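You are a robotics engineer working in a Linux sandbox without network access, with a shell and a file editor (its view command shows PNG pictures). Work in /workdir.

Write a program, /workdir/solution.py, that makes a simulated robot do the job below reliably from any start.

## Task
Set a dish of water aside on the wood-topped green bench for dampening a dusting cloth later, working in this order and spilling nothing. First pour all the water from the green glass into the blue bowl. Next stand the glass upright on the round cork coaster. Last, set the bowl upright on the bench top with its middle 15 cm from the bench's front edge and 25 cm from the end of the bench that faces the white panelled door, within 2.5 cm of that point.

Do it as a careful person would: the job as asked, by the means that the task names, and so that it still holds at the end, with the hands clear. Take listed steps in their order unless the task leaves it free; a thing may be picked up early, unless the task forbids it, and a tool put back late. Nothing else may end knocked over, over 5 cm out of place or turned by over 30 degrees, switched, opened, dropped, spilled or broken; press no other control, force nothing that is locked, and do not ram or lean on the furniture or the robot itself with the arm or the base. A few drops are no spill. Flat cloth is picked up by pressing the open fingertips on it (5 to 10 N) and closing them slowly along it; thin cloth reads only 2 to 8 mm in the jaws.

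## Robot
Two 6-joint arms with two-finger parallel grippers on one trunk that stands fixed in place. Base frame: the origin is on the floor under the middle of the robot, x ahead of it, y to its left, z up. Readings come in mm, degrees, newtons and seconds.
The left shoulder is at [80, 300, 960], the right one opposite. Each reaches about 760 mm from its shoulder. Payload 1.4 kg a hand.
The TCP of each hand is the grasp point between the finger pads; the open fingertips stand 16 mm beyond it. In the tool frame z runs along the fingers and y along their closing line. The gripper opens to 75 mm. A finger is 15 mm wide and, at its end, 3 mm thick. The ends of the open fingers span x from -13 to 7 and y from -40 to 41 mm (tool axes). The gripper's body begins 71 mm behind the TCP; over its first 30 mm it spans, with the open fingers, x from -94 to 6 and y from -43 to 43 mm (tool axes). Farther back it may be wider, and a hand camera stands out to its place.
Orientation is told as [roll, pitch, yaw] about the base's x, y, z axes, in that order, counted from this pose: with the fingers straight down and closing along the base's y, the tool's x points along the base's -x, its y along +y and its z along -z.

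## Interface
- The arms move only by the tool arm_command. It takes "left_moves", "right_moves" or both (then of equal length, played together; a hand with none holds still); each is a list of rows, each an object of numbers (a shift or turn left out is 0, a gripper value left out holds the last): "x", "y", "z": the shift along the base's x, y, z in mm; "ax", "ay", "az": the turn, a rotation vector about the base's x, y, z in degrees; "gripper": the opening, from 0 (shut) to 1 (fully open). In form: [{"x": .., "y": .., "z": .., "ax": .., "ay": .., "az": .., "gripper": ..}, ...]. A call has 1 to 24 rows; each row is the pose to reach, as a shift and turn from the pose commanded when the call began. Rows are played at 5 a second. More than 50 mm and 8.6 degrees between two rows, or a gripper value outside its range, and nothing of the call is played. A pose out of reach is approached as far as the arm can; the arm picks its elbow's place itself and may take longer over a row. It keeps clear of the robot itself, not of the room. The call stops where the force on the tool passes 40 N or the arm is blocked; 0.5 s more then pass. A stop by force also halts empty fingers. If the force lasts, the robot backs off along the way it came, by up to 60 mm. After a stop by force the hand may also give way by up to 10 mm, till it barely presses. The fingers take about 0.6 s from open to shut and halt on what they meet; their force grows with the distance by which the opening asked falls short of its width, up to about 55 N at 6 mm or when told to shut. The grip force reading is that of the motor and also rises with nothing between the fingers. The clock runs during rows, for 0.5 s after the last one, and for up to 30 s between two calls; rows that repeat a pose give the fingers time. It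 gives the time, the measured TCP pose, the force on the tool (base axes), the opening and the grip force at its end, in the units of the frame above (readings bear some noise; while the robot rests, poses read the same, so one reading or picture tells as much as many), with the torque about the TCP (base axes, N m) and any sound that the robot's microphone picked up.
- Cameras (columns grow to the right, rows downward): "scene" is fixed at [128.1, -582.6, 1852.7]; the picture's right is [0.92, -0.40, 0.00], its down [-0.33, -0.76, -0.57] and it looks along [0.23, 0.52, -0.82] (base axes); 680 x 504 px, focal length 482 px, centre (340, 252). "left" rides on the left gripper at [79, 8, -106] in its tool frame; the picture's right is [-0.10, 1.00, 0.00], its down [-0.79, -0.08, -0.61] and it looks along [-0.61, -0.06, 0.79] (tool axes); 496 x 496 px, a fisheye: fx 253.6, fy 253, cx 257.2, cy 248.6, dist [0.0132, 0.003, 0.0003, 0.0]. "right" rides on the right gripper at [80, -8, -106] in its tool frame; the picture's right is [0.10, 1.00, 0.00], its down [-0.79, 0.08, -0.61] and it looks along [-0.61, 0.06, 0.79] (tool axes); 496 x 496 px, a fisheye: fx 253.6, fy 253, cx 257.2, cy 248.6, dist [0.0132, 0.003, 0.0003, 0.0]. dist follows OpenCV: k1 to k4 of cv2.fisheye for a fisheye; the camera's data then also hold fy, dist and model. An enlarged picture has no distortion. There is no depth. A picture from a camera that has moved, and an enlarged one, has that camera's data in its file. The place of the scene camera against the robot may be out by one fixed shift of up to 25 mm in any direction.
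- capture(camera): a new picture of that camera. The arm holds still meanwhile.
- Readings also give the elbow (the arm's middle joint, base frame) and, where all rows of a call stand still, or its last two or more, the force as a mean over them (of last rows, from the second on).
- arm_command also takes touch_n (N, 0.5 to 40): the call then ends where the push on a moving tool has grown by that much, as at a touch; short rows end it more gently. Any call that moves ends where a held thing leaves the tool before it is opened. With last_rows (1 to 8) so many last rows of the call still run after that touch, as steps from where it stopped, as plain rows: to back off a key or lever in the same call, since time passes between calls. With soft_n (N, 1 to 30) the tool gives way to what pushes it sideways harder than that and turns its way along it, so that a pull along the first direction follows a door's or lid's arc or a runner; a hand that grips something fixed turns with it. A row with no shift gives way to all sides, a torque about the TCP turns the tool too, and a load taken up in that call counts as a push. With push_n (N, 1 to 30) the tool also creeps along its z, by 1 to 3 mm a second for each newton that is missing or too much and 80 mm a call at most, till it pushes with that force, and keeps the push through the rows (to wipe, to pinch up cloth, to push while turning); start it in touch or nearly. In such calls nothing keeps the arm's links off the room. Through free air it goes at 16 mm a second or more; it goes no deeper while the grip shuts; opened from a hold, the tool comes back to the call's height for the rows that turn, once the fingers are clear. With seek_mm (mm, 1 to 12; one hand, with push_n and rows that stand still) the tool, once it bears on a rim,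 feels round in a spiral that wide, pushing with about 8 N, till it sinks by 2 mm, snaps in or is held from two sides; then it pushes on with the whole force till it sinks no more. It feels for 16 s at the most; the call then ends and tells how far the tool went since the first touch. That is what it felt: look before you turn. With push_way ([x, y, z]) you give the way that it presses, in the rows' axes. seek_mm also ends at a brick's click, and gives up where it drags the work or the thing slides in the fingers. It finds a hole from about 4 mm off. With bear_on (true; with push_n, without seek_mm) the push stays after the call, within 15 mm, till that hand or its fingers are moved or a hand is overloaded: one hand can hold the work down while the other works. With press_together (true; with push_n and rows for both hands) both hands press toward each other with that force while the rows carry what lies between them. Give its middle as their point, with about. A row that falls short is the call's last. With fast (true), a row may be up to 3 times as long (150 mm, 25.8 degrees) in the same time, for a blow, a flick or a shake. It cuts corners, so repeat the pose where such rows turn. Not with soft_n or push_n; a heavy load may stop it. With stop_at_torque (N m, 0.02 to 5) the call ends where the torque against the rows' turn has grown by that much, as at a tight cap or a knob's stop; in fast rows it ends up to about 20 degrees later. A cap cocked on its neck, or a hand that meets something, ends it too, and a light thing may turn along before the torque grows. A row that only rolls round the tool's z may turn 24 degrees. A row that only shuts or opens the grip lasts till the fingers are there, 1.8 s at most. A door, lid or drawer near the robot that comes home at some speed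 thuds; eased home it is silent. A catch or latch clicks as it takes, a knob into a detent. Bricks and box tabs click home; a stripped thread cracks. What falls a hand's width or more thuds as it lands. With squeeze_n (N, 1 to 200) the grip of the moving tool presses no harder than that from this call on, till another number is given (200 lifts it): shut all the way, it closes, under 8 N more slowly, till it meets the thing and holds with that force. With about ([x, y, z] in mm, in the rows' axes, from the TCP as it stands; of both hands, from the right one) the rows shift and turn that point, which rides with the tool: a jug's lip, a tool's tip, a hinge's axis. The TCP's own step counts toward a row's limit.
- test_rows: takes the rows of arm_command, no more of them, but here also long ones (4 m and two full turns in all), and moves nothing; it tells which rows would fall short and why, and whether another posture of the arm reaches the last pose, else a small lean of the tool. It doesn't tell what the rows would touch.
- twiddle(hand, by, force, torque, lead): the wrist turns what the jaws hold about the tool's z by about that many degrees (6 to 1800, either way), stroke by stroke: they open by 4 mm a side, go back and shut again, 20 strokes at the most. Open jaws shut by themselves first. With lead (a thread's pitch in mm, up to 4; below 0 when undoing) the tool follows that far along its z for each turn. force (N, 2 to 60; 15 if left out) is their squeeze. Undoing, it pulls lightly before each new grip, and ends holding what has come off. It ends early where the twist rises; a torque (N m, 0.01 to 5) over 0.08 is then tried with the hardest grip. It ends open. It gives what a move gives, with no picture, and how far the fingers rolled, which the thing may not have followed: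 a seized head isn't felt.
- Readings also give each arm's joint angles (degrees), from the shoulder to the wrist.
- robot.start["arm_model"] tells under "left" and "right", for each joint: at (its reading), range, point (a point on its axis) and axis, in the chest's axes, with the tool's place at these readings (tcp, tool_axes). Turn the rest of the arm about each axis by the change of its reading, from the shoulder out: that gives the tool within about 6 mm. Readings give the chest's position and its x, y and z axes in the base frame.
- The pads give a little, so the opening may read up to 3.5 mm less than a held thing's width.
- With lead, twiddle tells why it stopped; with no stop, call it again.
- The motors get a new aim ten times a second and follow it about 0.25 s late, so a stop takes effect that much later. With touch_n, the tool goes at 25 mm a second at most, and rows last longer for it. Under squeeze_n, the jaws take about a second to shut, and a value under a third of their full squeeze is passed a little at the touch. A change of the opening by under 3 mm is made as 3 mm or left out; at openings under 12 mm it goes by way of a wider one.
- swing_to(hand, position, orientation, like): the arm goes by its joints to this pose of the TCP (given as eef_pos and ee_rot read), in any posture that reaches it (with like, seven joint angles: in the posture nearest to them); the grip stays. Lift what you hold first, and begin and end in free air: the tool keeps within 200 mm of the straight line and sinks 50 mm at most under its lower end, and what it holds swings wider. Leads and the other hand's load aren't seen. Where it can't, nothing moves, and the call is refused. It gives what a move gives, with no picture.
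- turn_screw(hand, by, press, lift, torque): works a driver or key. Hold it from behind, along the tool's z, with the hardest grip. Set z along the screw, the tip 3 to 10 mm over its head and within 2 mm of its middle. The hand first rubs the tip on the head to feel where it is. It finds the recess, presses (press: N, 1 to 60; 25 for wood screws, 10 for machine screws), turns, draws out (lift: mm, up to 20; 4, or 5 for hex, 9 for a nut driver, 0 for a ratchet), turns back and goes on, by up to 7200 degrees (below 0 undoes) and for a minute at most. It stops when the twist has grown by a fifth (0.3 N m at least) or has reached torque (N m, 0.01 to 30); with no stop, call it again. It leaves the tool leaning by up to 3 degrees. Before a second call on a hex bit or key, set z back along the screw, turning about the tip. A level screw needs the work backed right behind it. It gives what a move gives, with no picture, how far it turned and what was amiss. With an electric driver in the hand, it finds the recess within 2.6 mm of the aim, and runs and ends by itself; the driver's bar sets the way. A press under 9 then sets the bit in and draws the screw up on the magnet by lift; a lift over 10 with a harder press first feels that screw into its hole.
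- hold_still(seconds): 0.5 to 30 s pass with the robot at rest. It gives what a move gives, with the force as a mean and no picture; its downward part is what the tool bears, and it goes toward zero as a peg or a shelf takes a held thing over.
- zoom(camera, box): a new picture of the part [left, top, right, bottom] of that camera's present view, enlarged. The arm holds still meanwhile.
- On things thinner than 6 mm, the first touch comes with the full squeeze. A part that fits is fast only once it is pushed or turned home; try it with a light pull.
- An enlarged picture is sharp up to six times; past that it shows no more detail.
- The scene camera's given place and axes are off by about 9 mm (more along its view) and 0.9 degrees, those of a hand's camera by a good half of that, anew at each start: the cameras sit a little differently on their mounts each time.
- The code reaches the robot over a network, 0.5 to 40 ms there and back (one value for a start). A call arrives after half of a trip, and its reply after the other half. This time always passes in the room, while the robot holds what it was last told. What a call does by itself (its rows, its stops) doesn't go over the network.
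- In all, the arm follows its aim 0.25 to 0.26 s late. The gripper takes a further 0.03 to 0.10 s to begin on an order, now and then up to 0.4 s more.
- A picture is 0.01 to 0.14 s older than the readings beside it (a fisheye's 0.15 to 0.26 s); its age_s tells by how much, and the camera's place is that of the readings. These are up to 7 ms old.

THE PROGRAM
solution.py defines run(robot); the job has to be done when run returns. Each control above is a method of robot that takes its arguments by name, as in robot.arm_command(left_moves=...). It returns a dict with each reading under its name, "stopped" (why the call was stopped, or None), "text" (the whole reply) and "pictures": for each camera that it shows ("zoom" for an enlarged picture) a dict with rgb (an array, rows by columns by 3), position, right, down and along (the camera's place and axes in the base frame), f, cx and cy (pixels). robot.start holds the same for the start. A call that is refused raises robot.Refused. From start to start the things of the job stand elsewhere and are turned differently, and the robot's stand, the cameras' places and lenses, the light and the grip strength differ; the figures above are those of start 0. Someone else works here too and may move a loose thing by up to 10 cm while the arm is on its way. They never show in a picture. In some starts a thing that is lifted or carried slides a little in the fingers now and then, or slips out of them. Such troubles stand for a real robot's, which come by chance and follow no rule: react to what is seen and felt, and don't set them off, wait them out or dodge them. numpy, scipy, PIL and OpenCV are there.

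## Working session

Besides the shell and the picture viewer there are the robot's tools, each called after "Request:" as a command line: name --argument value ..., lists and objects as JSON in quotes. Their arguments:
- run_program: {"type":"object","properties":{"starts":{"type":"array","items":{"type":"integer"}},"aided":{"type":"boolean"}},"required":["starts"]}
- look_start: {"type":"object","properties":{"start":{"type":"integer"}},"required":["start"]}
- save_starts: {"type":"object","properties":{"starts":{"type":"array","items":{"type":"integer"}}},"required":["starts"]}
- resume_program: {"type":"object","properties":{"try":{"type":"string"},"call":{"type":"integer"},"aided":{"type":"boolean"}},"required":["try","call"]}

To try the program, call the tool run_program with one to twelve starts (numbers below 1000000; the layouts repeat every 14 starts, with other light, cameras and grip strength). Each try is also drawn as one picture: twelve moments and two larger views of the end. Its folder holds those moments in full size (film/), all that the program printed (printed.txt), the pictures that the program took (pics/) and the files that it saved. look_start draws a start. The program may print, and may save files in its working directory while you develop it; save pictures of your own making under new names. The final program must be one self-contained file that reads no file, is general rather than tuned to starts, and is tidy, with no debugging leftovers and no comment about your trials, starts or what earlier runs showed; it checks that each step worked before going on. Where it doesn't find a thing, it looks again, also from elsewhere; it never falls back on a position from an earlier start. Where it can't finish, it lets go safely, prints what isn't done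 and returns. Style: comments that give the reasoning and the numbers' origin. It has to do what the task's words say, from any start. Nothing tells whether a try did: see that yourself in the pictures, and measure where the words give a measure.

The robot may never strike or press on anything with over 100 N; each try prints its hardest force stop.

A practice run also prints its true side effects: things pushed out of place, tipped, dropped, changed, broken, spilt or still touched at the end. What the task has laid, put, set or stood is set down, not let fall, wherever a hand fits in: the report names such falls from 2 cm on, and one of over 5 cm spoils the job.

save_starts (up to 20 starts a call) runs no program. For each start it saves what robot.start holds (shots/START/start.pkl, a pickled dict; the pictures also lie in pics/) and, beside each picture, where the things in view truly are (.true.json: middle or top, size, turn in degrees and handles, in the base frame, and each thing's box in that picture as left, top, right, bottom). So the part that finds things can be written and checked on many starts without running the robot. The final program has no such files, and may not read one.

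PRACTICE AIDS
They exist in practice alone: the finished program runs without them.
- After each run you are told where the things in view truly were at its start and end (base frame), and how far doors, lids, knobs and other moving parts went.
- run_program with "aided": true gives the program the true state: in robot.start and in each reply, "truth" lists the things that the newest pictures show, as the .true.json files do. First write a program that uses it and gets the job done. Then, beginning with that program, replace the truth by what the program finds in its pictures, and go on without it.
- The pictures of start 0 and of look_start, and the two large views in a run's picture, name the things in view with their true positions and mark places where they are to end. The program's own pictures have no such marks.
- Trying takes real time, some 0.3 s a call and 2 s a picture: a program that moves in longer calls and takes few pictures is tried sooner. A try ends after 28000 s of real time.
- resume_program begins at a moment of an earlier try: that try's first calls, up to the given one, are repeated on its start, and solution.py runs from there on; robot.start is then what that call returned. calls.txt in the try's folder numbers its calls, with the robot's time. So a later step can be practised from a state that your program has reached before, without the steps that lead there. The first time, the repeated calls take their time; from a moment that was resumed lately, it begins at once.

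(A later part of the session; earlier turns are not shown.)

Request:
run_program --starts '[1,2,3,4,5,6,7,8,9,10,12,13]' --aided true

```text
start 1: the program ran to its end; ended at 57 s after 38 calls; force stops 0; side effects: none; picture: runs/006_start1/film.png
truly, at the start (base frame, mm): water glass middle [691.0, 61.0, 965.0], turned -132.0 degrees; stoneware bowl middle [543.0, -2.0, 931.0], turned 98.0 degrees; cork coaster middle [559.0, 257.0, 903.0], turned -109.0 degrees; utility bench top top [767.0, 380.0, 900.0], turned -90.0 degrees; empty can middle [542.0, 390.0, 961.0], turned -110.0 degrees; utility bench nut cupboard door middle [489.0, 379.0, 475.0], turned to 0.0 degrees (shut 0.0, open 100.0); utility bench cleaning cupboard door middle [489.0, -180.0, 475.0], turned to 0.0 degrees (shut 0.0, open 100.0)
truly, at the end (base frame, mm): water glass middle [691.0, 61.0, 965.0], turned -132.0 degrees; stoneware bowl middle [543.0, -2.0, 931.0], turned 98.0 degrees; cork coaster middle [559.0, 257.0, 903.0], turned -109.0 degrees; utility bench top top [767.0, 380.0, 900.0], turned -90.0 degrees; empty can middle [542.0, 390.0, 961.0], turned -110.0 degrees
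truly, parts that move: utility bench nut cupboard door turns from 0 (shut) to 100 (open) degrees: 0 at the start, 0 to 0 on the way, 0 at the end; utility bench cleaning cupboard door turns from 0 (shut) to 100 (open) degrees: 0 at the start, 0 to 0 on the way, 0 at the end
left [ 1.   1.1 -0.9] [ 0.2  0.1  0.2 -0.1 -0.   0.2] -> [ 0.2 -0.4  2.4] [-0.2  0.1 -0.5  0.1  0.1  0. ]
left [-0.2  0.3  2.7] [ 0.   0.2 -0.9  0.4 -0.   0.3] -> [-0.8 -0.3 -0.7] [-0.1 -0.6  0.9 -0.7  0.2 -0.2]
left [ 0.  -0.8  0.6] [-0.1  0.1 -0.1 -0.   0.  -0.1] -> [ 0.  -0.8  0.6] [-0.1  0.1 -0.1 -0.   0.  -0.1]
left [ 0.8 -0.7 -2.7] [-0.2  0.2  0.2 -0.2  0.1 -0.2] -> [-0.8  0.6 -0.1] [ 0.  -0.3  0.2  0.   0.   0.1]
left [1.6 0.3 1.3] [ 0.3  0.1 -0.2 -0.1 -0.3 -0.1] -> [ 0.  -0.2 -0.8] [-0.   0.1 -0.2  0.3  0.1 -0.1]
left [ 0.4 -1.1  0.3] [-0.2  0.2 -0.3  0.2  0.1  0.1] -> [ 0.4 -1.1  0.3] [-0.2  0.2 -0.3  0.2  0.1  0.1]
left [-0.7 -0.2  0.2] [-0.3 -0.2  0.2 -0.1  0.4 -0.5] -> [-0.7 -0.2  0.2] [-0.3 -0.2  0.2 -0.1  0.4 -0.5]
right [ 0.8  0.3 -0.8] [ 0.1 -0.   0.4 -0.4 -0.2  0.1] -> [ 0.8  0.3 -0.8] [ 0.1 -0.   0.4 -0.4 -0.2  0.1]
right [-0.4 -0.9  2.7] [-0.2 -0.2 -0.4  0.1  0.3 -0.1] -> [ 0.3 -0.7  1.1] [-0.2  0.1 -0.4  0.1  0.3 -0.2]
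right [ 0.1 -0.7 -0. ] [-0.1  0.2 -0.3  0.3  0.1 -0.3] -> [ 0.1 -0.7 -0. ] [-0.1  0.2 -0.3  0.3  0.1 -0.3]
right [ 0.3 -0.3  0. ] [-0.1 -0.3  0.4 -0.4  0.2 -0. ] -> [ 0.3 -0.3  0. ] [-0.1 -0.3  0.4 -0.4  0.2 -0. ]
right [-2.  -0.9  0.2] [-0.4 -0.4  0.4 -0.   0.5 -0.4] -> [ 0.5 -0.4 -0.5] [-0.2  0.2 -0.  -0.   0.1  0.1]

start 2: the program ran to its end; ended at 48 s after 32 calls; force stops 0; side effects: none; picture: runs/006_start2/film.png
truly, at the start (base frame, mm): water glass middle [377.0, 123.0, 965.0], turned -107.0 degrees; stoneware bowl middle [445.0, -15.0, 931.0], turned 158.0 degrees; cork coaster middle [614.0, 307.0, 903.0], turned 180.0 degrees; utility bench top top [617.0, 430.0, 900.0], turned -90.0 degrees; empty can middle [450.0, 330.0, 961.0], turned -110.0 degrees
truly, at the end (base frame, mm): water glass middle [377.0, 123.0, 965.0], turned -107.0 degrees; stoneware bowl middle [445.0, -15.0, 931.0], turned 158.0 degrees; cork coaster middle [614.0, 307.0, 903.0], turned 180.0 degrees; utility bench top top [617.0, 430.0, 900.0], turned -90.0 degrees; empty can middle [450.0, 330.0, 961.0], turned -110.0 degrees
left [ 0.4  0.8 -0.9] [ 0.1  0.2 -0.   0.2 -0.   0. ] -> [ 0.4  0.8 -0.9] [ 0.1  0.2 -0.   0.2 -0.   0. ]
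left [ 0.6 -0.1  0.9] [-0.1 -0.  -0.1 -0.1 -0.1  0.1] -> [ 0.6 -0.1  0.9] [-0.1 -0.  -0.1 -0.1 -0.1  0.1]
left [-0.3  0.8 -0.9] [ 0.1  0.   0.1  0.2 -0.2 -0. ] -> [-0.3  0.8 -0.9] [ 0.1  0.   0.1  0.2 -0.2 -0. ]
left [ 0.4 -0.  -1.6] [-0.1 -0.   0.3 -0.2  0.   0.1] -> [-0.5 -0.4  0.9] [-0.1 -0.  -0.3  0.2  0.  -0.3]
left [ 0.2 -0.1  1.1] [-0.   0.1 -0.3  0.2  0.2  0. ] -> [ 0.2 -0.1  1.1] [-0.   0.1 -0.3  0.2  0.2  0. ]
left [-0.4 -0.7  0.6] [-0.1  0.2 -0.4  0.3  0.1 -0.1] -> [-0.4 -0.7  0.6] [-0.1  0.2 -0.4  0.3  0.1 -0.1]
left [-1.3  0.   1.1] [-0.1 -0.  -0.3  0.3  0.2 -0.2] -> [ 1.5 -0.4 -3.7] [ 0.   0.2  0.8 -0.4 -0.1 -0.1]
right [ 0.3 -0.1 -1. ] [-0.1 -0.   0.2 -0.1  0.1 -0.2] -> [ 0.3 -0.1 -1. ] [-0.1 -0.   0.2 -0.1  0.1 -0.2]
right [-0.2 -0.4  1.4] [-0.1 -0.5  0.4 -0.4  0.3  0.1] -> [-0.2 -0.4  1.4] [-0.1 -0.5  0.4 -0.4  0.3  0.1]
right [-1.1  0.1 -0.8] [ 0.  -0.1  0.1  0.2  0.1 -0.2] -> [-1.1  0.1 -0.8] [ 0.  -0.1  0.1  0.2  0.1 -0.2]
right [0.1 0.2 0.8] [-0.   0.  -0.2  0.  -0.  -0. ] -> [0.1 0.2 0.8] [-0.   0.  -0.2  0.  -0.  -0. ]
right [ 0.5 -0.2  1.3] [-0.2  0.2 -0.4  0.1  0.3 -0.2] -> [ 0.5 -0.2  1.3] [-0.2  0.2 -0.4  0.1  0.3 -0.2]

start 3: the program ran to its end; ended at 53 s after 34 calls; force stops 0; side effects: none; picture: runs/006_start3/film.png
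truly, at the start (base frame, mm): water glass middle [466.0, 451.0, 965.0], turned -56.0 degrees; stoneware bowl middle [499.0, 61.0, 931.0], turned 59.0 degrees; cork coaster middle [749.0, 375.0, 903.0], turned 114.0 degrees; utility bench top top [667.0, 430.0, 900.0], turned -90.0 degrees; empty can middle [500.0, 575.0, 961.0], turned -110.0 degrees; pecan middle [481.0, 815.0, 913.0], turned -99.0 degrees; pecan middle [518.0, 811.0, 913.0], turned -90.0 degrees; pecan middle [481.0, 872.0, 913.0], turned -92.0 degrees; pecan middle [556.0, 813.0, 913.0], turned -95.0 degrees; pecan middle [523.0, 871.0, 913.0], turned -82.0 degrees; pecan middle [585.0, 815.0, 913.0], turned -94.0 degrees; pecan tray middle [540.0, 870.0, 909.0], turned -90.0 degrees; pecan middle [487.0, 924.0, 913.0], turned -90.0 degrees; pecan middle [556.0, 872.0, 913.0], turned -99.0 degrees; pecan middle [520.0, 922.0, 913.0], turned -95.0 degrees; pecan middle [583.0, 868.0, 913.0], turned -90.0 degrees
truly, at the end (base frame, mm): water glass middle [466.0, 451.0, 965.0], turned -56.0 degrees; stoneware bowl middle [499.0, 61.0, 931.0], turned 59.0 degrees; cork coaster middle [749.0, 375.0, 903.0], turned 114.0 degrees; utility bench top top [667.0, 430.0, 900.0], turned -90.0 degrees; empty can middle [500.0, 575.0, 961.0], turned -110.0 degrees
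left [ 0.1  0.3 -0.8] [ 0.1 -0.   0.2  0.  -0.1  0.2] -> [ 0.1  0.3 -0.8] [ 0.1 -0.   0.2  0.  -0.1  0.2]
left [1.3 0.4 0. ] [-0.2  0.3 -0.4 -0.   0.3  0.1] -> [1.3 0.4 0. ] [-0.2  0.3 -0.4 -0.   0.3  0.1]
left [ 0.4  0.2 -3.6] [-0.1  0.4  0.1  0.4  0.3 -0.1] -> [ 0.  -0.3  1.1] [ 0.  -0.2  0.2 -0.3 -0.2  0.1]
left [ 0.2  0.3 -0.7] [-0.1  0.3 -0.4  0.5  0.2 -0.2] -> [ 0.2  0.3 -0.7] [-0.1  0.3 -0.4  0.5  0.2 -0.2]
left [0.3 1.1 0. ] [ 0.1 -0.3  0.4 -0.3  0.2 -0.1] -> [0.3 1.1 0. ] [ 0.1 -0.3  0.4 -0.3  0.2 -0.1]
left [0.1 0.4 1.8] [ 0.2  0.1 -0.4  0.1 -0.2  0.1] -> [0.4 0.8 2.3] [ 0.2 -0.  -0.3 -0.1 -0.  -0.3]
left [-0.2  0.4  1.5] [ 0.1 -0.  -0.4  0.2 -0.1  0.3] -> [ 0.7 -0.3 -0.2] [ 0.1 -0.   0.2 -0.2 -0.2 -0.1]
right [ 0.4  0.1 -1.4] [ 0.   0.1  0.2 -0.  -0.1  0. ] -> [ 0.4  0.1 -1.4] [ 0.   0.1  0.2 -0.  -0.1  0. ]
right [-0.6 -0.3  1.4] [-0.1 -0.4  0.3 -0.4  0.3 -0.1] -> [ 0.1 -0.4  0.4] [ 0.  -0.3  0.3 -0.3 -0.   0.1]
right [-0.7  0.2 -1.3] [ 0.  -0.3  0.5 -0.3 -0.1  0.2] -> [-0.7  0.2 -1.3] [ 0.  -0.3  0.5 -0.3 -0.1  0.2]
right [-0.3 -0.3  0.6] [-0.1 -0.3  0.3 -0.3  0.1 -0. ] -> [-0.3 -0.3  0.6] [-0.1 -0.3  0.3 -0.3  0.1 -0. ]
right [ 0.6 -0.2 -0.6] [ 0.   0.1  0.1 -0.1 -0.2  0. ] -> [ 0.6 -0.2 -0.6] [ 0.   0.1  0.1 -0.1 -0.2  0. ]

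start 4: the program ran to its end; ended at 65 s after 45 calls; force stops 0; side effects: none; picture: runs/006_start4/film.png
truly, at the start (base frame, mm): water glass middle [678.0, 111.0, 965.0], turned 96.0 degrees; stoneware bowl middle [576.0, -154.0, 931.0], turned -163.0 degrees; cork coaster middle [814.0, 300.0, 903.0], turned 35.0 degrees; utility bench top top [767.0, 280.0, 900.0], turned -90.0 degrees; empty can middle [600.0, 340.0, 961.0], turned -110.0 degrees; pecan middle [581.0, 665.0, 913.0], turned -99.0 degrees; utility bench cleaning cupboard door middle [489.0, -280.0, 475.0], turned to 0.0 degrees (shut 0.0, open 100.0); utility bench nut cupboard door middle [489.0, 279.0, 475.0], turned to 0.0 degrees (shut 0.0, open 100.0); pecan middle [618.0, 661.0, 913.0], turned -90.0 degrees; pecan middle [656.0, 663.0, 913.0], turned -95.0 degrees
truly, at the end (base frame, mm): water glass middle [678.0, 111.0, 965.0], turned 96.0 degrees; stoneware bowl middle [576.0, -154.0, 931.0], turned -163.0 degrees; cork coaster middle [814.0, 300.0, 903.0], turned 35.0 degrees; utility bench top top [767.0, 280.0, 900.0], turned -90.0 degrees; empty can middle [600.0, 340.0, 961.0], turned -110.0 degrees
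truly, parts that move: utility bench cleaning cupboard door turns from 0 (shut) to 100 (open) degrees: 0 at the start, 0 to 0 on the way, 0 at the end; utility bench nut cupboard door turns from 0 (shut) to 100 (open) degrees: 0 at the start, 0 to 0 on the way, 0 at the end
left [ 0.7  0.2 -1.6] [ 0.   0.3  0.1  0.1  0.2 -0.2] -> [0.  0.1 1.3] [ 0.2 -0.3  0.2 -0.3 -0.4  0.3]
left [0.  0.2 1.8] [ 0.  -0.1 -0.3 -0.  -0.   0.1] -> [-0.3 -0.3 -0.2] [-0.1  0.1 -0.2  0.2  0.2 -0.2]
left [ 0.9  0.3 -1.7] [ 0.1  0.5 -0.4  0.5  0.  -0.1] -> [-0.9  0.2 -1.2] [ 0.   0.   0.1  0.3 -0.1 -0.1]
left [-1.4  0.6 -2.1] [ 0.  -0.2  0.2  0.3  0.1 -0.2] -> [ 0.2 -0.9  0.4] [ 0.   0.1  0.  -0.2 -0.5  0.1]
left [ 1.9  0.9 -0.4] [ 0.4  0.   0.2 -0.3 -0.2  0. ] -> [-0.4 -1.  -0.8] [-0.2  0.   0.1 -0.1  0.1 -0.1]
left [-0.2 -1.9  0.6] [-0.4  0.1 -0.3  0.2  0.4  0.2] -> [0.2 0.1 0.7] [ 0.1  0.1 -0.3  0.2 -0.  -0.1]
left [0.4 0.6 1.1] [ 0.2 -0.3  0.2 -0.4 -0.1 -0.1] -> [0.4 0.6 1.1] [ 0.2 -0.3  0.2 -0.4 -0.1 -0.1]
right [-0.5 -0.3 -0.3] [ 0.1 -0.1  0.2 -0.  -0.3 -0.2] -> [-0.5 -0.3 -0.3] [ 0.1 -0.1  0.2 -0.  -0.3 -0.2]
right [ 0.5 -1.   0.7] [-0.4 -0.3  0.3 -0.5  0.5 -0.3] -> [ 0.5 -1.   0.7] [-0.4 -0.3  0.3 -0.5  0.5 -0.3]
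right [-0.5 -0.  -2. ] [ 0.  -0.1  0.3 -0.1 -0.   0. ] -> [-0.8 -0.1 -0.4] [ 0.  -0.2  0.1  0.  -0.   0. ]
right [ 1.2 -1.6  1.1] [-0.3  0.  -0.1 -0.3  0.1  0.1] -> [ 0.4  0.1 -0.1] [ 0.1 -0.1  0.2 -0.3 -0.2  0.1]
right [1.5 0.5 1.1] [ 0.   0.3 -0.3 -0.1  0.2 -0.2] -> [-0.4 -0.5  0.7] [-0.3 -0.1 -0.1  0.1  0.2 -0.2]

start 5: the program ran to its end; ended at 52 s after 35 calls; force stops 0; side effects: none; picture: runs/006_start5/film.png
truly, at the start (base frame, mm): water glass middle [441.0, 124.0, 965.0], turned 122.0 degrees; stoneware bowl middle [448.0, -25.0, 931.0], turned -8.0 degrees; cork coaster middle [596.0, 338.0, 903.0], turned 148.0 degrees; utility bench top top [617.0, 380.0, 900.0], turned -90.0 degrees; empty can middle [377.0, 390.0, 961.0], turned -110.0 degrees
truly, at the end (base frame, mm): water glass middle [441.0, 124.0, 965.0], turned 122.0 degrees; stoneware bowl middle [448.0, -25.0, 931.0], turned -8.0 degrees; cork coaster middle [596.0, 338.0, 903.0], turned 148.0 degrees; utility bench top top [617.0, 380.0, 900.0], turned -90.0 degrees; empty can middle [377.0, 390.0, 961.0], turned -110.0 degrees
left [ 0.2  0.4 -0.9] [ 0.   0.2 -0.   0.1  0.1 -0.2] -> [ 0.2  0.4 -0.9] [ 0.   0.2 -0.   0.1  0.1 -0.2]
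left [-1.4 -0.4  0.6] [ 0.  -0.3  0.1 -0.  -0.   0.2] -> [ 0.8 -0.3  0.4] [-0.1  0.3 -0.5  0.2  0.1 -0.3]
left [ 0.2 -0.8 -3.6] [ 0.   0.1  0.6 -0.1  0.  -0.3] -> [0.  0.2 0.7] [ 0.  -0.1  0.2 -0.2 -0.1  0.3]
left [-1.  -0.8 -1.5] [-0.4 -0.1  0.1  0.2  0.4 -0.2] -> [1.1 0.4 0.7] [ 0.3  0.2 -0.1 -0.1 -0.5  0.1]
left [-0.3  0.3  1.3] [ 0.1  0.  -0.3  0.3 -0.2 -0.1] -> [-0.3  0.3  1.3] [ 0.1  0.  -0.3  0.3 -0.2 -0.1]
left [ 0.8  0.  -0.6] [ 0.1  0.1  0.1 -0.2 -0.2  0.5] -> [ 0.8  0.  -0.6] [ 0.1  0.1  0.1 -0.2 -0.2  0.5]
left [-0.5  0.6  2. ] [ 0.1 -0.1 -0.3  0.1 -0.1 -0.1] -> [-0.4 -0.4 -2. ] [-0.1  0.1  0.3  0.1 -0.   0.1]
right [-0.1 -0.8 -0.3] [-0.2  0.1 -0.   0.2  0.1  0.1] -> [-0.1 -0.8 -0.3] [-0.2  0.1 -0.   0.2  0.1  0.1]
right [ 0.1  0.3 -0.6] [-0.1 -0.1  0.2 -0.2  0.3  0.2] -> [ 0.1  0.3 -0.6] [-0.1 -0.1  0.2 -0.2  0.3  0.2]
right [ 1.   1.5 -2. ] [ 0.5  0.2  0.2 -0.3 -0.4  0.4] -> [ 0.2 -1.3 -0.6] [-0.4  0.1  0.   0.   0.5 -0.4]
right [ 0.  -0.1  0.6] [-0.1 -0.1  0.  -0.1  0.1 -0. ] -> [ 0.  -0.1  0.6] [-0.1 -0.1  0.  -0.1  0.1 -0. ]
right [ 0.   0.4 -0.8] [ 0.1 -0.1  0.4 -0.2 -0.1  0.1] -> [ 0.   0.4 -0.8] [ 0.1 -0.1  0.4 -0.2 -0.1  0.1]

start 6: the program ran to its end; ended at 52 s after 36 calls; force stops 0; side effects: none; picture: runs/006_start6/film.png
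truly, at the start (base frame, mm): water glass middle [443.0, 70.0, 965.0], turned 89.0 degrees; stoneware bowl middle [474.0, -108.0, 931.0], turned -42.0 degrees; cork coaster middle [579.0, 219.0, 903.0], turned 41.0 degrees; utility bench top top [617.0, 380.0, 900.0], turned -90.0 degrees; empty can middle [388.0, 390.0, 961.0], turned -110.0 degrees
truly, at the end (base frame, mm): water glass middle [443.0, 70.0, 965.0], turned 89.0 degrees; stoneware bowl middle [474.0, -108.0, 931.0], turned -42.0 degrees; cork coaster middle [579.0, 219.0, 903.0], turned 41.0 degrees; utility bench top top [617.0, 380.0, 900.0], turned -90.0 degrees; empty can middle [388.0, 390.0, 961.0], turned -110.0 degrees
left [-0.5  0.  -0.2] [ 0.  -0.2  0.3 -0.2 -0.   0. ] -> [-0.5  0.  -0.2] [ 0.  -0.2  0.3 -0.2 -0.   0. ]
left [-0.4 -0.3  1.4] [-0.1 -0.1 -0.2 -0.  -0.   0.2] -> [-0.4 -0.3  1.4] [-0.1 -0.1 -0.2 -0.  -0.   0.2]
left [-0.7  1.3 -1.6] [ 0.1 -0.5  0.9 -0.3  0.  -0. ] -> [-0.3 -0.   1.3] [-0.1 -0.1 -0.1  0.1 -0.1 -0. ]
left [-1.  -0.5 -0.6] [-0.5 -0.1  0.   0.3  0.5 -0.3] -> [-1.  -0.5 -0.6] [-0.5 -0.1  0.   0.3  0.5 -0.3]
left [0.1 1.  0.1] [ 0.2 -0.3  0.3 -0.2 -0.2 -0.1] -> [0.1 1.  0.1] [ 0.2 -0.3  0.3 -0.2 -0.2 -0.1]
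left [-1.6  0.7  1.8] [ 0.1 -0.4  0.1 -0.1 -0.   0.2] -> [-0.3 -1.7 -1.2] [-0.  -0.1  0.4 -0.2 -0.4 -0. ]
left [-1.7  0.2  1.2] [-0.1 -0.1 -0.3  0.4  0.1 -0.3] -> [-0.2  0.9  1. ] [ 0.1 -0.1 -0.   0.   0.1  0. ]
right [-0.8 -0.7 -0.3] [-0.2 -0.   0.1  0.2  0.  -0.1] -> [-0.8 -0.7 -0.3] [-0.2 -0.   0.1  0.2  0.  -0.1]
right [-0.2 -0.6  0.4] [-0.1 -0.1  0.   0.   0.1 -0. ] -> [-0.2 -0.6  0.4] [-0.1 -0.1  0.   0.   0.1 -0. ]
right [-0.6  0.8 -1.5] [ 0.1  0.   0.1  0.2  0.1 -0.3] -> [ 0.1 -0.6  0.7] [-0.1  0.  -0.1 -0.1 -0.   0.1]
right [-0.1 -0.4 -0.2] [-0.2 -0.3  0.4 -0.4  0.3 -0. ] -> [-0.1 -0.4 -0.2] [-0.2 -0.3  0.4 -0.4  0.3 -0. ]
right [-0.5  0.5  2.1] [ 0.1  0.3 -0.9  0.6 -0.1 -0.1] -> [0.3 0.4 0.3] [ 0.3  0.2 -0.2  0.1 -0.5  0. ]

start 7: the program ran to its end; ended at 59 s after 42 calls; force stops 0; side effects: none; picture: runs/006_start7/film.png
truly, at the start (base frame, mm): water glass middle [439.0, 242.0, 965.0], turned 105.0 degrees; stoneware bowl middle [446.0, -119.0, 931.0], turned 142.0 degrees; cork coaster middle [611.0, 170.0, 903.0], turned 161.0 degrees; utility bench top top [617.0, 380.0, 900.0], turned -90.0 degrees; empty can middle [450.0, 444.0, 961.0], turned -110.0 degrees
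truly, at the end (base frame, mm): water glass middle [439.0, 242.0, 965.0], turned 105.0 degrees; stoneware bowl middle [446.0, -119.0, 931.0], turned 142.0 degrees; cork coaster middle [611.0, 170.0, 903.0], turned 161.0 degrees; utility bench top top [617.0, 380.0, 900.0], turned -90.0 degrees; empty can middle [450.0, 444.0, 961.0], turned -110.0 degrees
left [ 0.2  0.4 -0.4] [-0.2 -0.   0.1 -0.1  0.3  0. ] -> [ 0.2  0.4 -0.4] [-0.2 -0.   0.1 -0.1  0.3  0. ]
left [ 0.1 -1.  -1.5] [-0.3 -0.3  0.7 -0.3  0.2  0. ] -> [-0.6  0.5  0.4] [ 0.3 -0.2  0.2 -0.2 -0.3  0. ]
left [-0.7  0.7  3.9] [ 0.1  0.1 -1.   0.7 -0.2 -0. ] -> [ 0.  -0.8 -0.2] [-0.2  0.   0.2 -0.1  0.1 -0. ]
left [ 0.6 -0.3 -1.3] [-0.1  0.3 -0.2  0.3 -0.1 -0.1] -> [ 0.6 -0.3 -1.3] [-0.1  0.3 -0.2  0.3 -0.1 -0.1]
left [-0.4  0.2  1.6] [-0.  -0.1 -0.1 -0.  -0.  -0.2] -> [0.2 0.9 0.8] [ 0.1 -0.1 -0.   0.1 -0.   0. ]
left [ 0.1 -0.2  2.1] [-0.   0.2 -0.6  0.3  0.1 -0.2] -> [-0.1 -0.5 -0.5] [ 0.1  0.1 -0.2  0.2 -0.4  0.1]
left [-0.3  0.4  1.6] [-0.1 -0.2 -0.  -0.1  0.2  0. ] -> [ 0.3  0.  -0.5] [ 0.  -0.   0.2 -0.1 -0.   0. ]
right [ 0.2  0.3 -1.5] [0.  0.2 0.2 0.1 0.  0. ] -> [-0.3  0.1  0.3] [ 0.  -0.  -0.1  0.1  0.  -0.4]
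right [-1.3 -0.7  1.6] [-0.1 -0.2 -0.2  0.2  0.2  0.1] -> [-0.3  0.1 -0.5] [ 0.   0.   0.2 -0.1 -0.  -0. ]
right [-0.5  0.7 -1.5] [ 0.1 -0.2  0.4 -0.2 -0.2  0.1] -> [-1.   0.3 -0.1] [ 0.1 -0.4  0.3 -0.3 -0.2 -0.1]
right [-0.8 -0.1 -1.2] [-0.  -0.3  0.4 -0.1 -0.   0.2] -> [-0.8 -0.1 -1.2] [-0.  -0.3  0.4 -0.1 -0.   0.2]
right [ 0.2 -0.3  0.5] [ 0.   0.2 -0.3  0.2 -0.1 -0.2] -> [ 0.2 -0.3  0.5] [ 0.   0.2 -0.3  0.2 -0.1 -0.2]

start 8: the program ran to its end; ended at 57 s after 39 calls; force stops 0; side effects: none; picture: runs/006_start8/film.png
truly, at the start (base frame, mm): water glass middle [501.0, 396.0, 965.0], turned -165.0 degrees; stoneware bowl middle [480.0, 46.0, 931.0], turned 12.0 degrees; cork coaster middle [626.0, 533.0, 903.0], turned -54.0 degrees; utility bench top top [617.0, 480.0, 900.0], turned -90.0 degrees; empty can middle [450.0, 560.0, 961.0], turned -110.0 degrees; pecan middle [431.0, 865.0, 913.0], turned -99.0 degrees; closet door middle [349.0, -884.0, 999.0], turned to 0.0 degrees (shut 0.0, open 100.0); pecan middle [468.0, 861.0, 913.0], turned -90.0 degrees
truly, at the end (base frame, mm): water glass middle [501.0, 396.0, 965.0], turned -165.0 degrees; stoneware bowl middle [480.0, 46.0, 931.0], turned 12.0 degrees; cork coaster middle [626.0, 533.0, 903.0], turned -54.0 degrees; utility bench top top [617.0, 480.0, 900.0], turned -90.0 degrees; empty can middle [450.0, 560.0, 961.0], turned -110.0 degrees
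truly, parts that move: closet door turns from 0 (shut) to 100 (open) degrees: 0 at the start, 0 to 0 on the way, 0 at the end
left [-0.5 -0.6 -1.1] [-0.3  0.1  0.1  0.1  0.3 -0.4] -> [-0.5 -0.6 -1.1] [-0.3  0.1  0.1  0.1  0.3 -0.4]
left [ 1.2 -0.2  1.3] [-0.3  0.1 -0.3 -0.1  0.3  0. ] -> [-0.3  0.9 -0.4] [-0.1 -0.   0.1 -0.   0.4 -0.1]
left [-0.4 -0.5  2.5] [-0.1  0.3 -1.   0.6  0.  -0.1] -> [ 0.6 -0.1 -0.7] [ 0.1 -0.3  0.7 -0.6 -0.1 -0. ]
left [-0.2 -1.2 -1.6] [-0.4  0.1  0.1  0.   0.2 -0.2] -> [-0.4  1.4  0. ] [ 0.1 -0.2  0.1  0.   0.1  0. ]
left [-0.4  0.9 -0.6] [ 0.1 -0.2  0.3 -0.   0.1 -0.2] -> [-0.4  0.9 -0.6] [ 0.1 -0.2  0.3 -0.   0.1 -0.2]
left [-1.1 -1.4  1. ] [-0.3 -0.  -0.2  0.3  0.2 -0.2] -> [ 0.4 -0.3 -0.1] [-0.  -0.   0.1 -0.3 -0.1  0.2]
left [-0.8 -0.3  1.2] [-0.2 -0.2 -0.  -0.1  0.3 -0.3] -> [-0.8 -0.3  1.2] [-0.2 -0.2 -0.  -0.1  0.3 -0.3]
right [ 1.4 -1.6 -1.4] [-0.3 -0.   0.5 -0.4  0.  -0.3] -> [-0.4  0.4  0.5] [-0.1 -0.  -0.1  0.1  0.1 -0.1]
right [ 2.  -0.9 -3.3] [-0.4  0.   0.8 -0.7  0.1 -0.1] -> [-0.6 -0.5  0.5] [-0.1  0.  -0.3  0.3  0.1  0.1]
right [ 1.3 -0.2 -2.8] [-0.1  0.4  0.1 -0.1  0.3 -0.1] -> [ 0.3 -0.1  0.4] [ 0.3 -0.1  0.  -0.2 -0.6  0.1]
right [-0.4 -0.5  1.2] [-0.1 -0.3  0.2 -0.2  0.1 -0. ] -> [-0.4 -0.5  1.2] [-0.1 -0.3  0.2 -0.2  0.1 -0. ]
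right [0.7 0.9 1.3] [ 0.  -0.  -0.1 -0.2  0.2 -0.1] -> [ 0.8 -0.3  0.7] [-0.1 -0.  -0.  -0.2 -0.1 -0.1]

start 9: the program ran to its end; ended at 56 s after 37 calls; force stops 0; side effects: none; picture: runs/006_start9/film.png
truly, at the start (base frame, mm): water glass middle [510.0, 307.0, 965.0], turned -42.0 degrees; stoneware bowl middle [454.0, 151.0, 931.0], turned 165.0 degrees; cork coaster middle [698.0, 429.0, 903.0], turned 149.0 degrees; utility bench top top [667.0, 480.0, 900.0], turned -90.0 degrees; empty can middle [500.0, 568.0, 961.0], turned -110.0 degrees
truly, at the end (base frame, mm): water glass middle [510.0, 307.0, 965.0], turned -42.0 degrees; stoneware bowl middle [454.0, 151.0, 931.0], turned 165.0 degrees; cork coaster middle [698.0, 429.0, 903.0], turned 149.0 degrees; utility bench top top [667.0, 480.0, 900.0], turned -90.0 degrees; empty can middle [500.0, 568.0, 961.0], turned -110.0 degrees
left [ 0.2 -0.2 -0.3] [ 0.  -0.   0.2 -0.1 -0.2  0.1] -> [ 0.2 -0.2 -0.3] [ 0.  -0.   0.2 -0.1 -0.2  0.1]
left [ 1.6 -0.6 -0.1] [-0.4 -0.   0.  -0.3  0.3 -0.2] -> [-1.   0.5 -0.8] [ 0.2 -0.   0.1  0.2 -0.2 -0.1]
left [0.5 0.2 1.8] [ 0.1  0.1 -0.5  0.2 -0.3  0.1] -> [ 0.9  0.1 -0.6] [-0.1  0.   0.3 -0.3  0.4 -0. ]
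left [-0.4 -0.   0. ] [-0.1 -0.1  0.1 -0.1  0.2 -0.2] -> [-0.4 -0.   0. ] [-0.1 -0.1  0.1 -0.1  0.2 -0.2]
left [-0.5  0.5 -0.9] [-0.  -0.2  0.4 -0.2  0.2 -0.3] -> [-0.5  0.5 -0.9] [-0.  -0.2  0.4 -0.2  0.2 -0.3]
left [0.1 0.1 0.5] [-0.   0.2 -0.4  0.2  0.2 -0. ] -> [0.1 0.1 0.5] [-0.   0.2 -0.4  0.2  0.2 -0. ]
left [0.3 0.9 1.4] [ 0.1 -0.2  0.1 -0.3  0.1 -0.2] -> [-0.2 -0.6 -0.4] [-0.2  0.1 -0.   0.1 -0.   0.2]
right [ 0.2 -0.   0.2] [-0.1  0.2 -0.2  0.2  0.2 -0.2] -> [ 0.2 -0.   0.2] [-0.1  0.2 -0.2  0.2  0.2 -0.2]
right [1.1 1.7 0.2] [ 0.1  0.2 -0.3 -0.2  0.1  0.1] -> [-0.8 -1.2  2.1] [-0.1  0.  -0.6  0.4 -0.1 -0. ]
right [-1.2  0.2 -0.9] [ 0.1 -0.3  0.3  0.  -0.1  0.1] -> [-1.2  0.2 -0.9] [ 0.1 -0.3  0.3  0.  -0.1  0.1]
right [-0.1 -0.4  1.1] [-0.1  0.  -0.4  0.2  0.2 -0. ] -> [-0.1 -0.4  1.1] [-0.1  0.  -0.4  0.2  0.2 -0. ]
right [ 0.7 -0.1  2.6] [ 0.1 -0.  -0.4 -0.2 -0.2 -0.1] -> [ 0.7 -0.5  0.4] [ 0.1 -0.  -0.  -0.1 -0.4  0. ]

start 10: the program ran to its end; ended at 47 s after 30 calls; force stops 0; side effects: none; picture: runs/006_start10/film.png
truly, at the start (base frame, mm): water glass middle [430.0, 264.0, 965.0], turned 75.0 degrees; stoneware bowl middle [496.0, 111.0, 931.0], turned -127.0 degrees; cork coaster middle [726.0, 269.0, 903.0], turned -142.0 degrees; empty can middle [500.0, 493.0, 961.0], turned -110.0 degrees; utility bench nut cupboard door middle [389.0, 429.0, 475.0], turned to 0.0 degrees (shut 0.0, open 100.0)
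truly, at the end (base frame, mm): water glass middle [430.0, 264.0, 965.0], turned 75.0 degrees; stoneware bowl middle [496.0, 111.0, 931.0], turned -127.0 degrees; cork coaster middle [726.0, 269.0, 903.0], turned -142.0 degrees; utility bench top top [667.0, 430.0, 900.0], turned -90.0 degrees; empty can middle [500.0, 493.0, 961.0], turned -110.0 degrees
truly, parts that move: utility bench nut cupboard door turns from 0 (shut) to 100 (open) degrees: 0 at the start, 0 to 0 on the way, 0 at the end
left [0.8 0.2 0.5] [ 0.1  0.1 -0.  -0.1 -0.   0. ] -> [0.8 0.2 0.5] [ 0.1  0.1 -0.  -0.1 -0.   0. ]
left [ 1.2  0.9 -0.7] [ 0.   0.3 -0.2 -0.   0.1  0.1] -> [ 0.1 -0.5 -0.9] [-0.1 -0.   0.2 -0.  -0.   0. ]
left [ 0.7  0.2 -0.3] [ 0.1  0.1  0.1 -0.  -0.2  0.2] -> [ 0.7  0.2 -0.3] [ 0.1  0.1  0.1 -0.  -0.2  0.2]
left [ 0.3 -0.   0. ] [-0.2 -0.   0.  -0.1  0.2  0. ] -> [ 0.3 -0.   0. ] [-0.2 -0.   0.  -0.1  0.2  0. ]
left [-0.2  0.7  0.5] [ 0.1 -0.2  0.1 -0.  -0.1 -0.2] -> [-0.2  0.7  0.5] [ 0.1 -0.2  0.1 -0.  -0.1 -0.2]
left [ 1.2  0.  -0.5] [-0.   0.3 -0.1 -0.1  0.1  0.2] -> [ 1.2  0.  -0.5] [-0.   0.3 -0.1 -0.1  0.1  0.2]
left [-0.3  0.7  1. ] [ 0.2 -0.1 -0.   0.  -0.2  0. ] -> [-0.3  0.7  1. ] [ 0.2 -0.1 -0.   0.  -0.2  0. ]
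right [ 0.   0.4 -0.3] [-0.1  0.1 -0.   0.1  0.2 -0.1] -> [ 0.   0.4 -0.3] [-0.1  0.1 -0.   0.1  0.2 -0.1]
right [-0.9 -0.5  0.6] [-0.1 -0.2  0.   0.1  0.3  0.1] -> [-0.9 -0.5  0.6] [-0.1 -0.2  0.   0.1  0.3  0.1]
right [-1.   0.1 -1.6] [ 0.  -0.1  0.3  0.  -0.   0.2] -> [-0.4 -0.5 -0.8] [-0.1 -0.3  0.4 -0.3 -0.   0.1]
right [-0.2 -0.6  0.4] [-0.2 -0.4  0.4 -0.4  0.4 -0. ] -> [-0.2 -0.6  0.4] [-0.2 -0.4  0.4 -0.4  0.4 -0. ]
right [ 0.3  0.7 -0.1] [ 0.2  0.1 -0.1  0.1 -0.1 -0.2] -> [ 0.3  0.7 -0.1] [ 0.2  0.1 -0.1  0.1 -0.1 -0.2]

start 12: the program ran to its end; ended at 55 s after 36 calls; force stops 0; side effects: none; picture: runs/006_start12/film.png
truly, at the start (base frame, mm): water glass middle [512.0, 271.0, 965.0], turned -87.0 degrees; stoneware bowl middle [613.0, -19.0, 931.0], turned 44.0 degrees; cork coaster middle [784.0, 256.0, 903.0], turned -26.0 degrees; utility bench top top [767.0, 380.0, 900.0], turned -90.0 degrees; empty can middle [600.0, 485.0, 961.0], turned -110.0 degrees; utility bench cleaning cupboard door middle [489.0, -180.0, 475.0], turned to 0.0 degrees (shut 0.0, open 100.0)
truly, at the end (base frame, mm): water glass middle [512.0, 271.0, 965.0], turned -87.0 degrees; stoneware bowl middle [613.0, -19.0, 931.0], turned 44.0 degrees; cork coaster middle [784.0, 256.0, 903.0], turned -26.0 degrees; utility bench top top [767.0, 380.0, 900.0], turned -90.0 degrees; empty can middle [600.0, 485.0, 961.0], turned -110.0 degrees
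truly, parts that move: utility bench cleaning cupboard door turns from 0 (shut) to 100 (open) degrees: 0 at the start, 0 to 0 on the way, 0 at the end
left [ 0.2  0.5 -1.8] [ 0.2  0.1  0.3  0.  -0.2 -0.1] -> [-0.2 -0.5  0. ] [-0.4 -0.1  0.1 -0.1  0.5  0. ]
left [ 0.9 -1.6 -0.7] [-0.4  0.2 -0.1  0.2  0.2 -0.2] -> [-0.5  0.4 -0.1] [ 0.2  0.1 -0.1  0.2 -0.2  0.1]
left [ 0.2  1.4 -2.2] [ 0.2 -0.3  0.8 -0.3  0.  -0.1] -> [ 0.1  0.3 -0.5] [ 0.1 -0.1  0.2 -0.  -0.1 -0.1]
left [-0.4  0.5 -2. ] [ 0.  -0.   0.2  0.1 -0.1 -0.1] -> [ 0.1  0.8 -0.8] [ 0.  -0.   0.1 -0.1  0.2  0.1]
left [ 0.2  1.5 -0.4] [ 0.2 -0.5  0.7 -0.4 -0.1  0. ] -> [ 0.4 -0.1  0.7] [-0.   0.2 -0.5  0.4 -0.  -0.1]
left [ 0.2 -0.6  0.9] [-0.1  0.2 -0.3  0.1  0.2 -0. ] -> [ 0.2 -0.6  0.9] [-0.1  0.2 -0.3  0.1  0.2 -0. ]
left [0.  0.5 0.4] [ 0.2 -0.2  0.2 -0.2 -0.2 -0.1] -> [0.  0.5 0.4] [ 0.2 -0.2  0.2 -0.2 -0.2 -0.1]
right [ 0.1  0.5 -0.6] [ 0.1 -0.1  0.4 -0.2  0.   0. ] -> [ 0.1  0.5 -0.6] [ 0.1 -0.1  0.4 -0.2  0.   0. ]
right [-0.3  0.7  1.6] [ 0.  -0.1 -0.3  0.   0.3  0.1] -> [ 0.9 -0.4  0.5] [-0.2  0.2 -0.5  0.2  0.1  0.1]
right [-0.2  0.3 -1.4] [0.  0.1 0.1 0.1 0.1 0.1] -> [-0.2  0.3 -1.4] [0.  0.1 0.1 0.1 0.1 0.1]
right [-0.4 -0.9  0.4] [-0.1 -0.2  0.   0.   0.1 -0.1] -> [-0.4 -0.9  0.4] [-0.1 -0.2  0.   0.   0.1 -0.1]
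right [-0.3  0.5  0.6] [ 0.2 -0.1 -0.  -0.  -0.1  0. ] -> [-0.3  0.5  0.6] [ 0.2 -0.1 -0.  -0.  -0.1  0. ]

start 13: the program ran to its end; ended at 52 s after 34 calls; force stops 0; side effects: none; picture: runs/006_start13/film.png
truly, at the start (base frame, mm): water glass middle [388.0, 299.0, 965.0], turned 165.0 degrees; stoneware bowl middle [483.0, 55.0, 931.0], turned 102.0 degrees; cork coaster middle [630.0, 332.0, 903.0], turned 109.0 degrees; utility bench top top [617.0, 380.0, 900.0], turned -90.0 degrees; empty can middle [450.0, 530.0, 961.0], turned -110.0 degrees; pecan middle [431.0, 765.0, 913.0], turned -99.0 degrees; pecan middle [468.0, 761.0, 913.0], turned -90.0 degrees; pecan middle [506.0, 763.0, 913.0], turned -95.0 degrees; pecan middle [431.0, 822.0, 913.0], turned -92.0 degrees; pecan middle [473.0, 821.0, 913.0], turned -82.0 degrees
truly, at the end (base frame, mm): water glass middle [388.0, 299.0, 965.0], turned 165.0 degrees; stoneware bowl middle [483.0, 55.0, 931.0], turned 102.0 degrees; cork coaster middle [630.0, 332.0, 903.0], turned 109.0 degrees; utility bench top top [617.0, 380.0, 900.0], turned -90.0 degrees; empty can middle [450.0, 530.0, 961.0], turned -110.0 degrees
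left [ 0.3 -0.7 -1. ] [-0.2  0.2  0.1  0.  -0.   0. ] -> [ 0.3 -0.7 -1. ] [-0.2  0.2  0.1  0.  -0.   0. ]
left [ 0.7 -0.1  2.9] [-0.1  0.3 -0.9  0.2  0.1 -0.1] -> [-0.8 -0.5  1. ] [ 0.  -0.2  0.1 -0.  -0.2  0.1]
left [ 1.5 -1.6  1.7] [ 0.   0.4 -0.7  0.1 -0.1 -0.2] -> [ 0.1 -0.   1.8] [ 0.  -0.1 -0.1 -0.1 -0.2  0.2]
left [-0.4 -0.8 -1.1] [-0.2  0.1 -0.1  0.2  0.1  0. ] -> [-0.4 -0.8 -1.1] [-0.2  0.1 -0.1  0.2  0.1  0. ]
left [ 0.2 -0.2  0.9] [ 0.1 -0.1 -0.  -0.1 -0.2 -0.2] -> [ 0.2 -0.2  0.9] [ 0.1 -0.1 -0.  -0.1 -0.2 -0.2]
left [0.4 0.1 0.8] [ 0.1  0.1 -0.1 -0.1 -0.1  0.1] -> [0.4 0.1 0.8] [ 0.1  0.1 -0.1 -0.1 -0.1  0.1]
left [0.3 0.7 0.8] [-0.2 -0.1  0.1 -0.2  0.5 -0.3] -> [0.3 0.7 0.8] [-0.2 -0.1  0.1 -0.2  0.5 -0.3]
right [ 0.1 -0.3  0.3] [-0.2 -0.1  0.2 -0.2  0.3 -0.2] -> [ 0.1 -0.3  0.3] [-0.2 -0.1  0.2 -0.2  0.3 -0.2]
right [-1.7  0.4  0.1] [ 0.2 -0.9  1.2 -0.9  0.1  0.1] -> [-0.1 -0.2 -0.3] [ 0.   0.5 -0.8  0.7  0.1  0.1]
right [ 0.6  0.3 -2. ] [ 0.   0.2  0.1 -0.1  0.1  0. ] -> [ 0.1 -0.   0.2] [ 0.   0.1 -0.1  0.  -0.  -0.2]
right [ 0.  -0.9  0.1] [-0.2  0.1 -0.3  0.2  0.2  0.1] -> [ 0.  -0.9  0.1] [-0.2  0.1 -0.3  0.2  0.2  0.1]
right [-0.2  0.7  0.4] [ 0.3  0.3 -0.5  0.4 -0.2  0. ] -> [-0.2  0.7  0.4] [ 0.3  0.3 -0.5  0.4 -0.2  0. ]
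```

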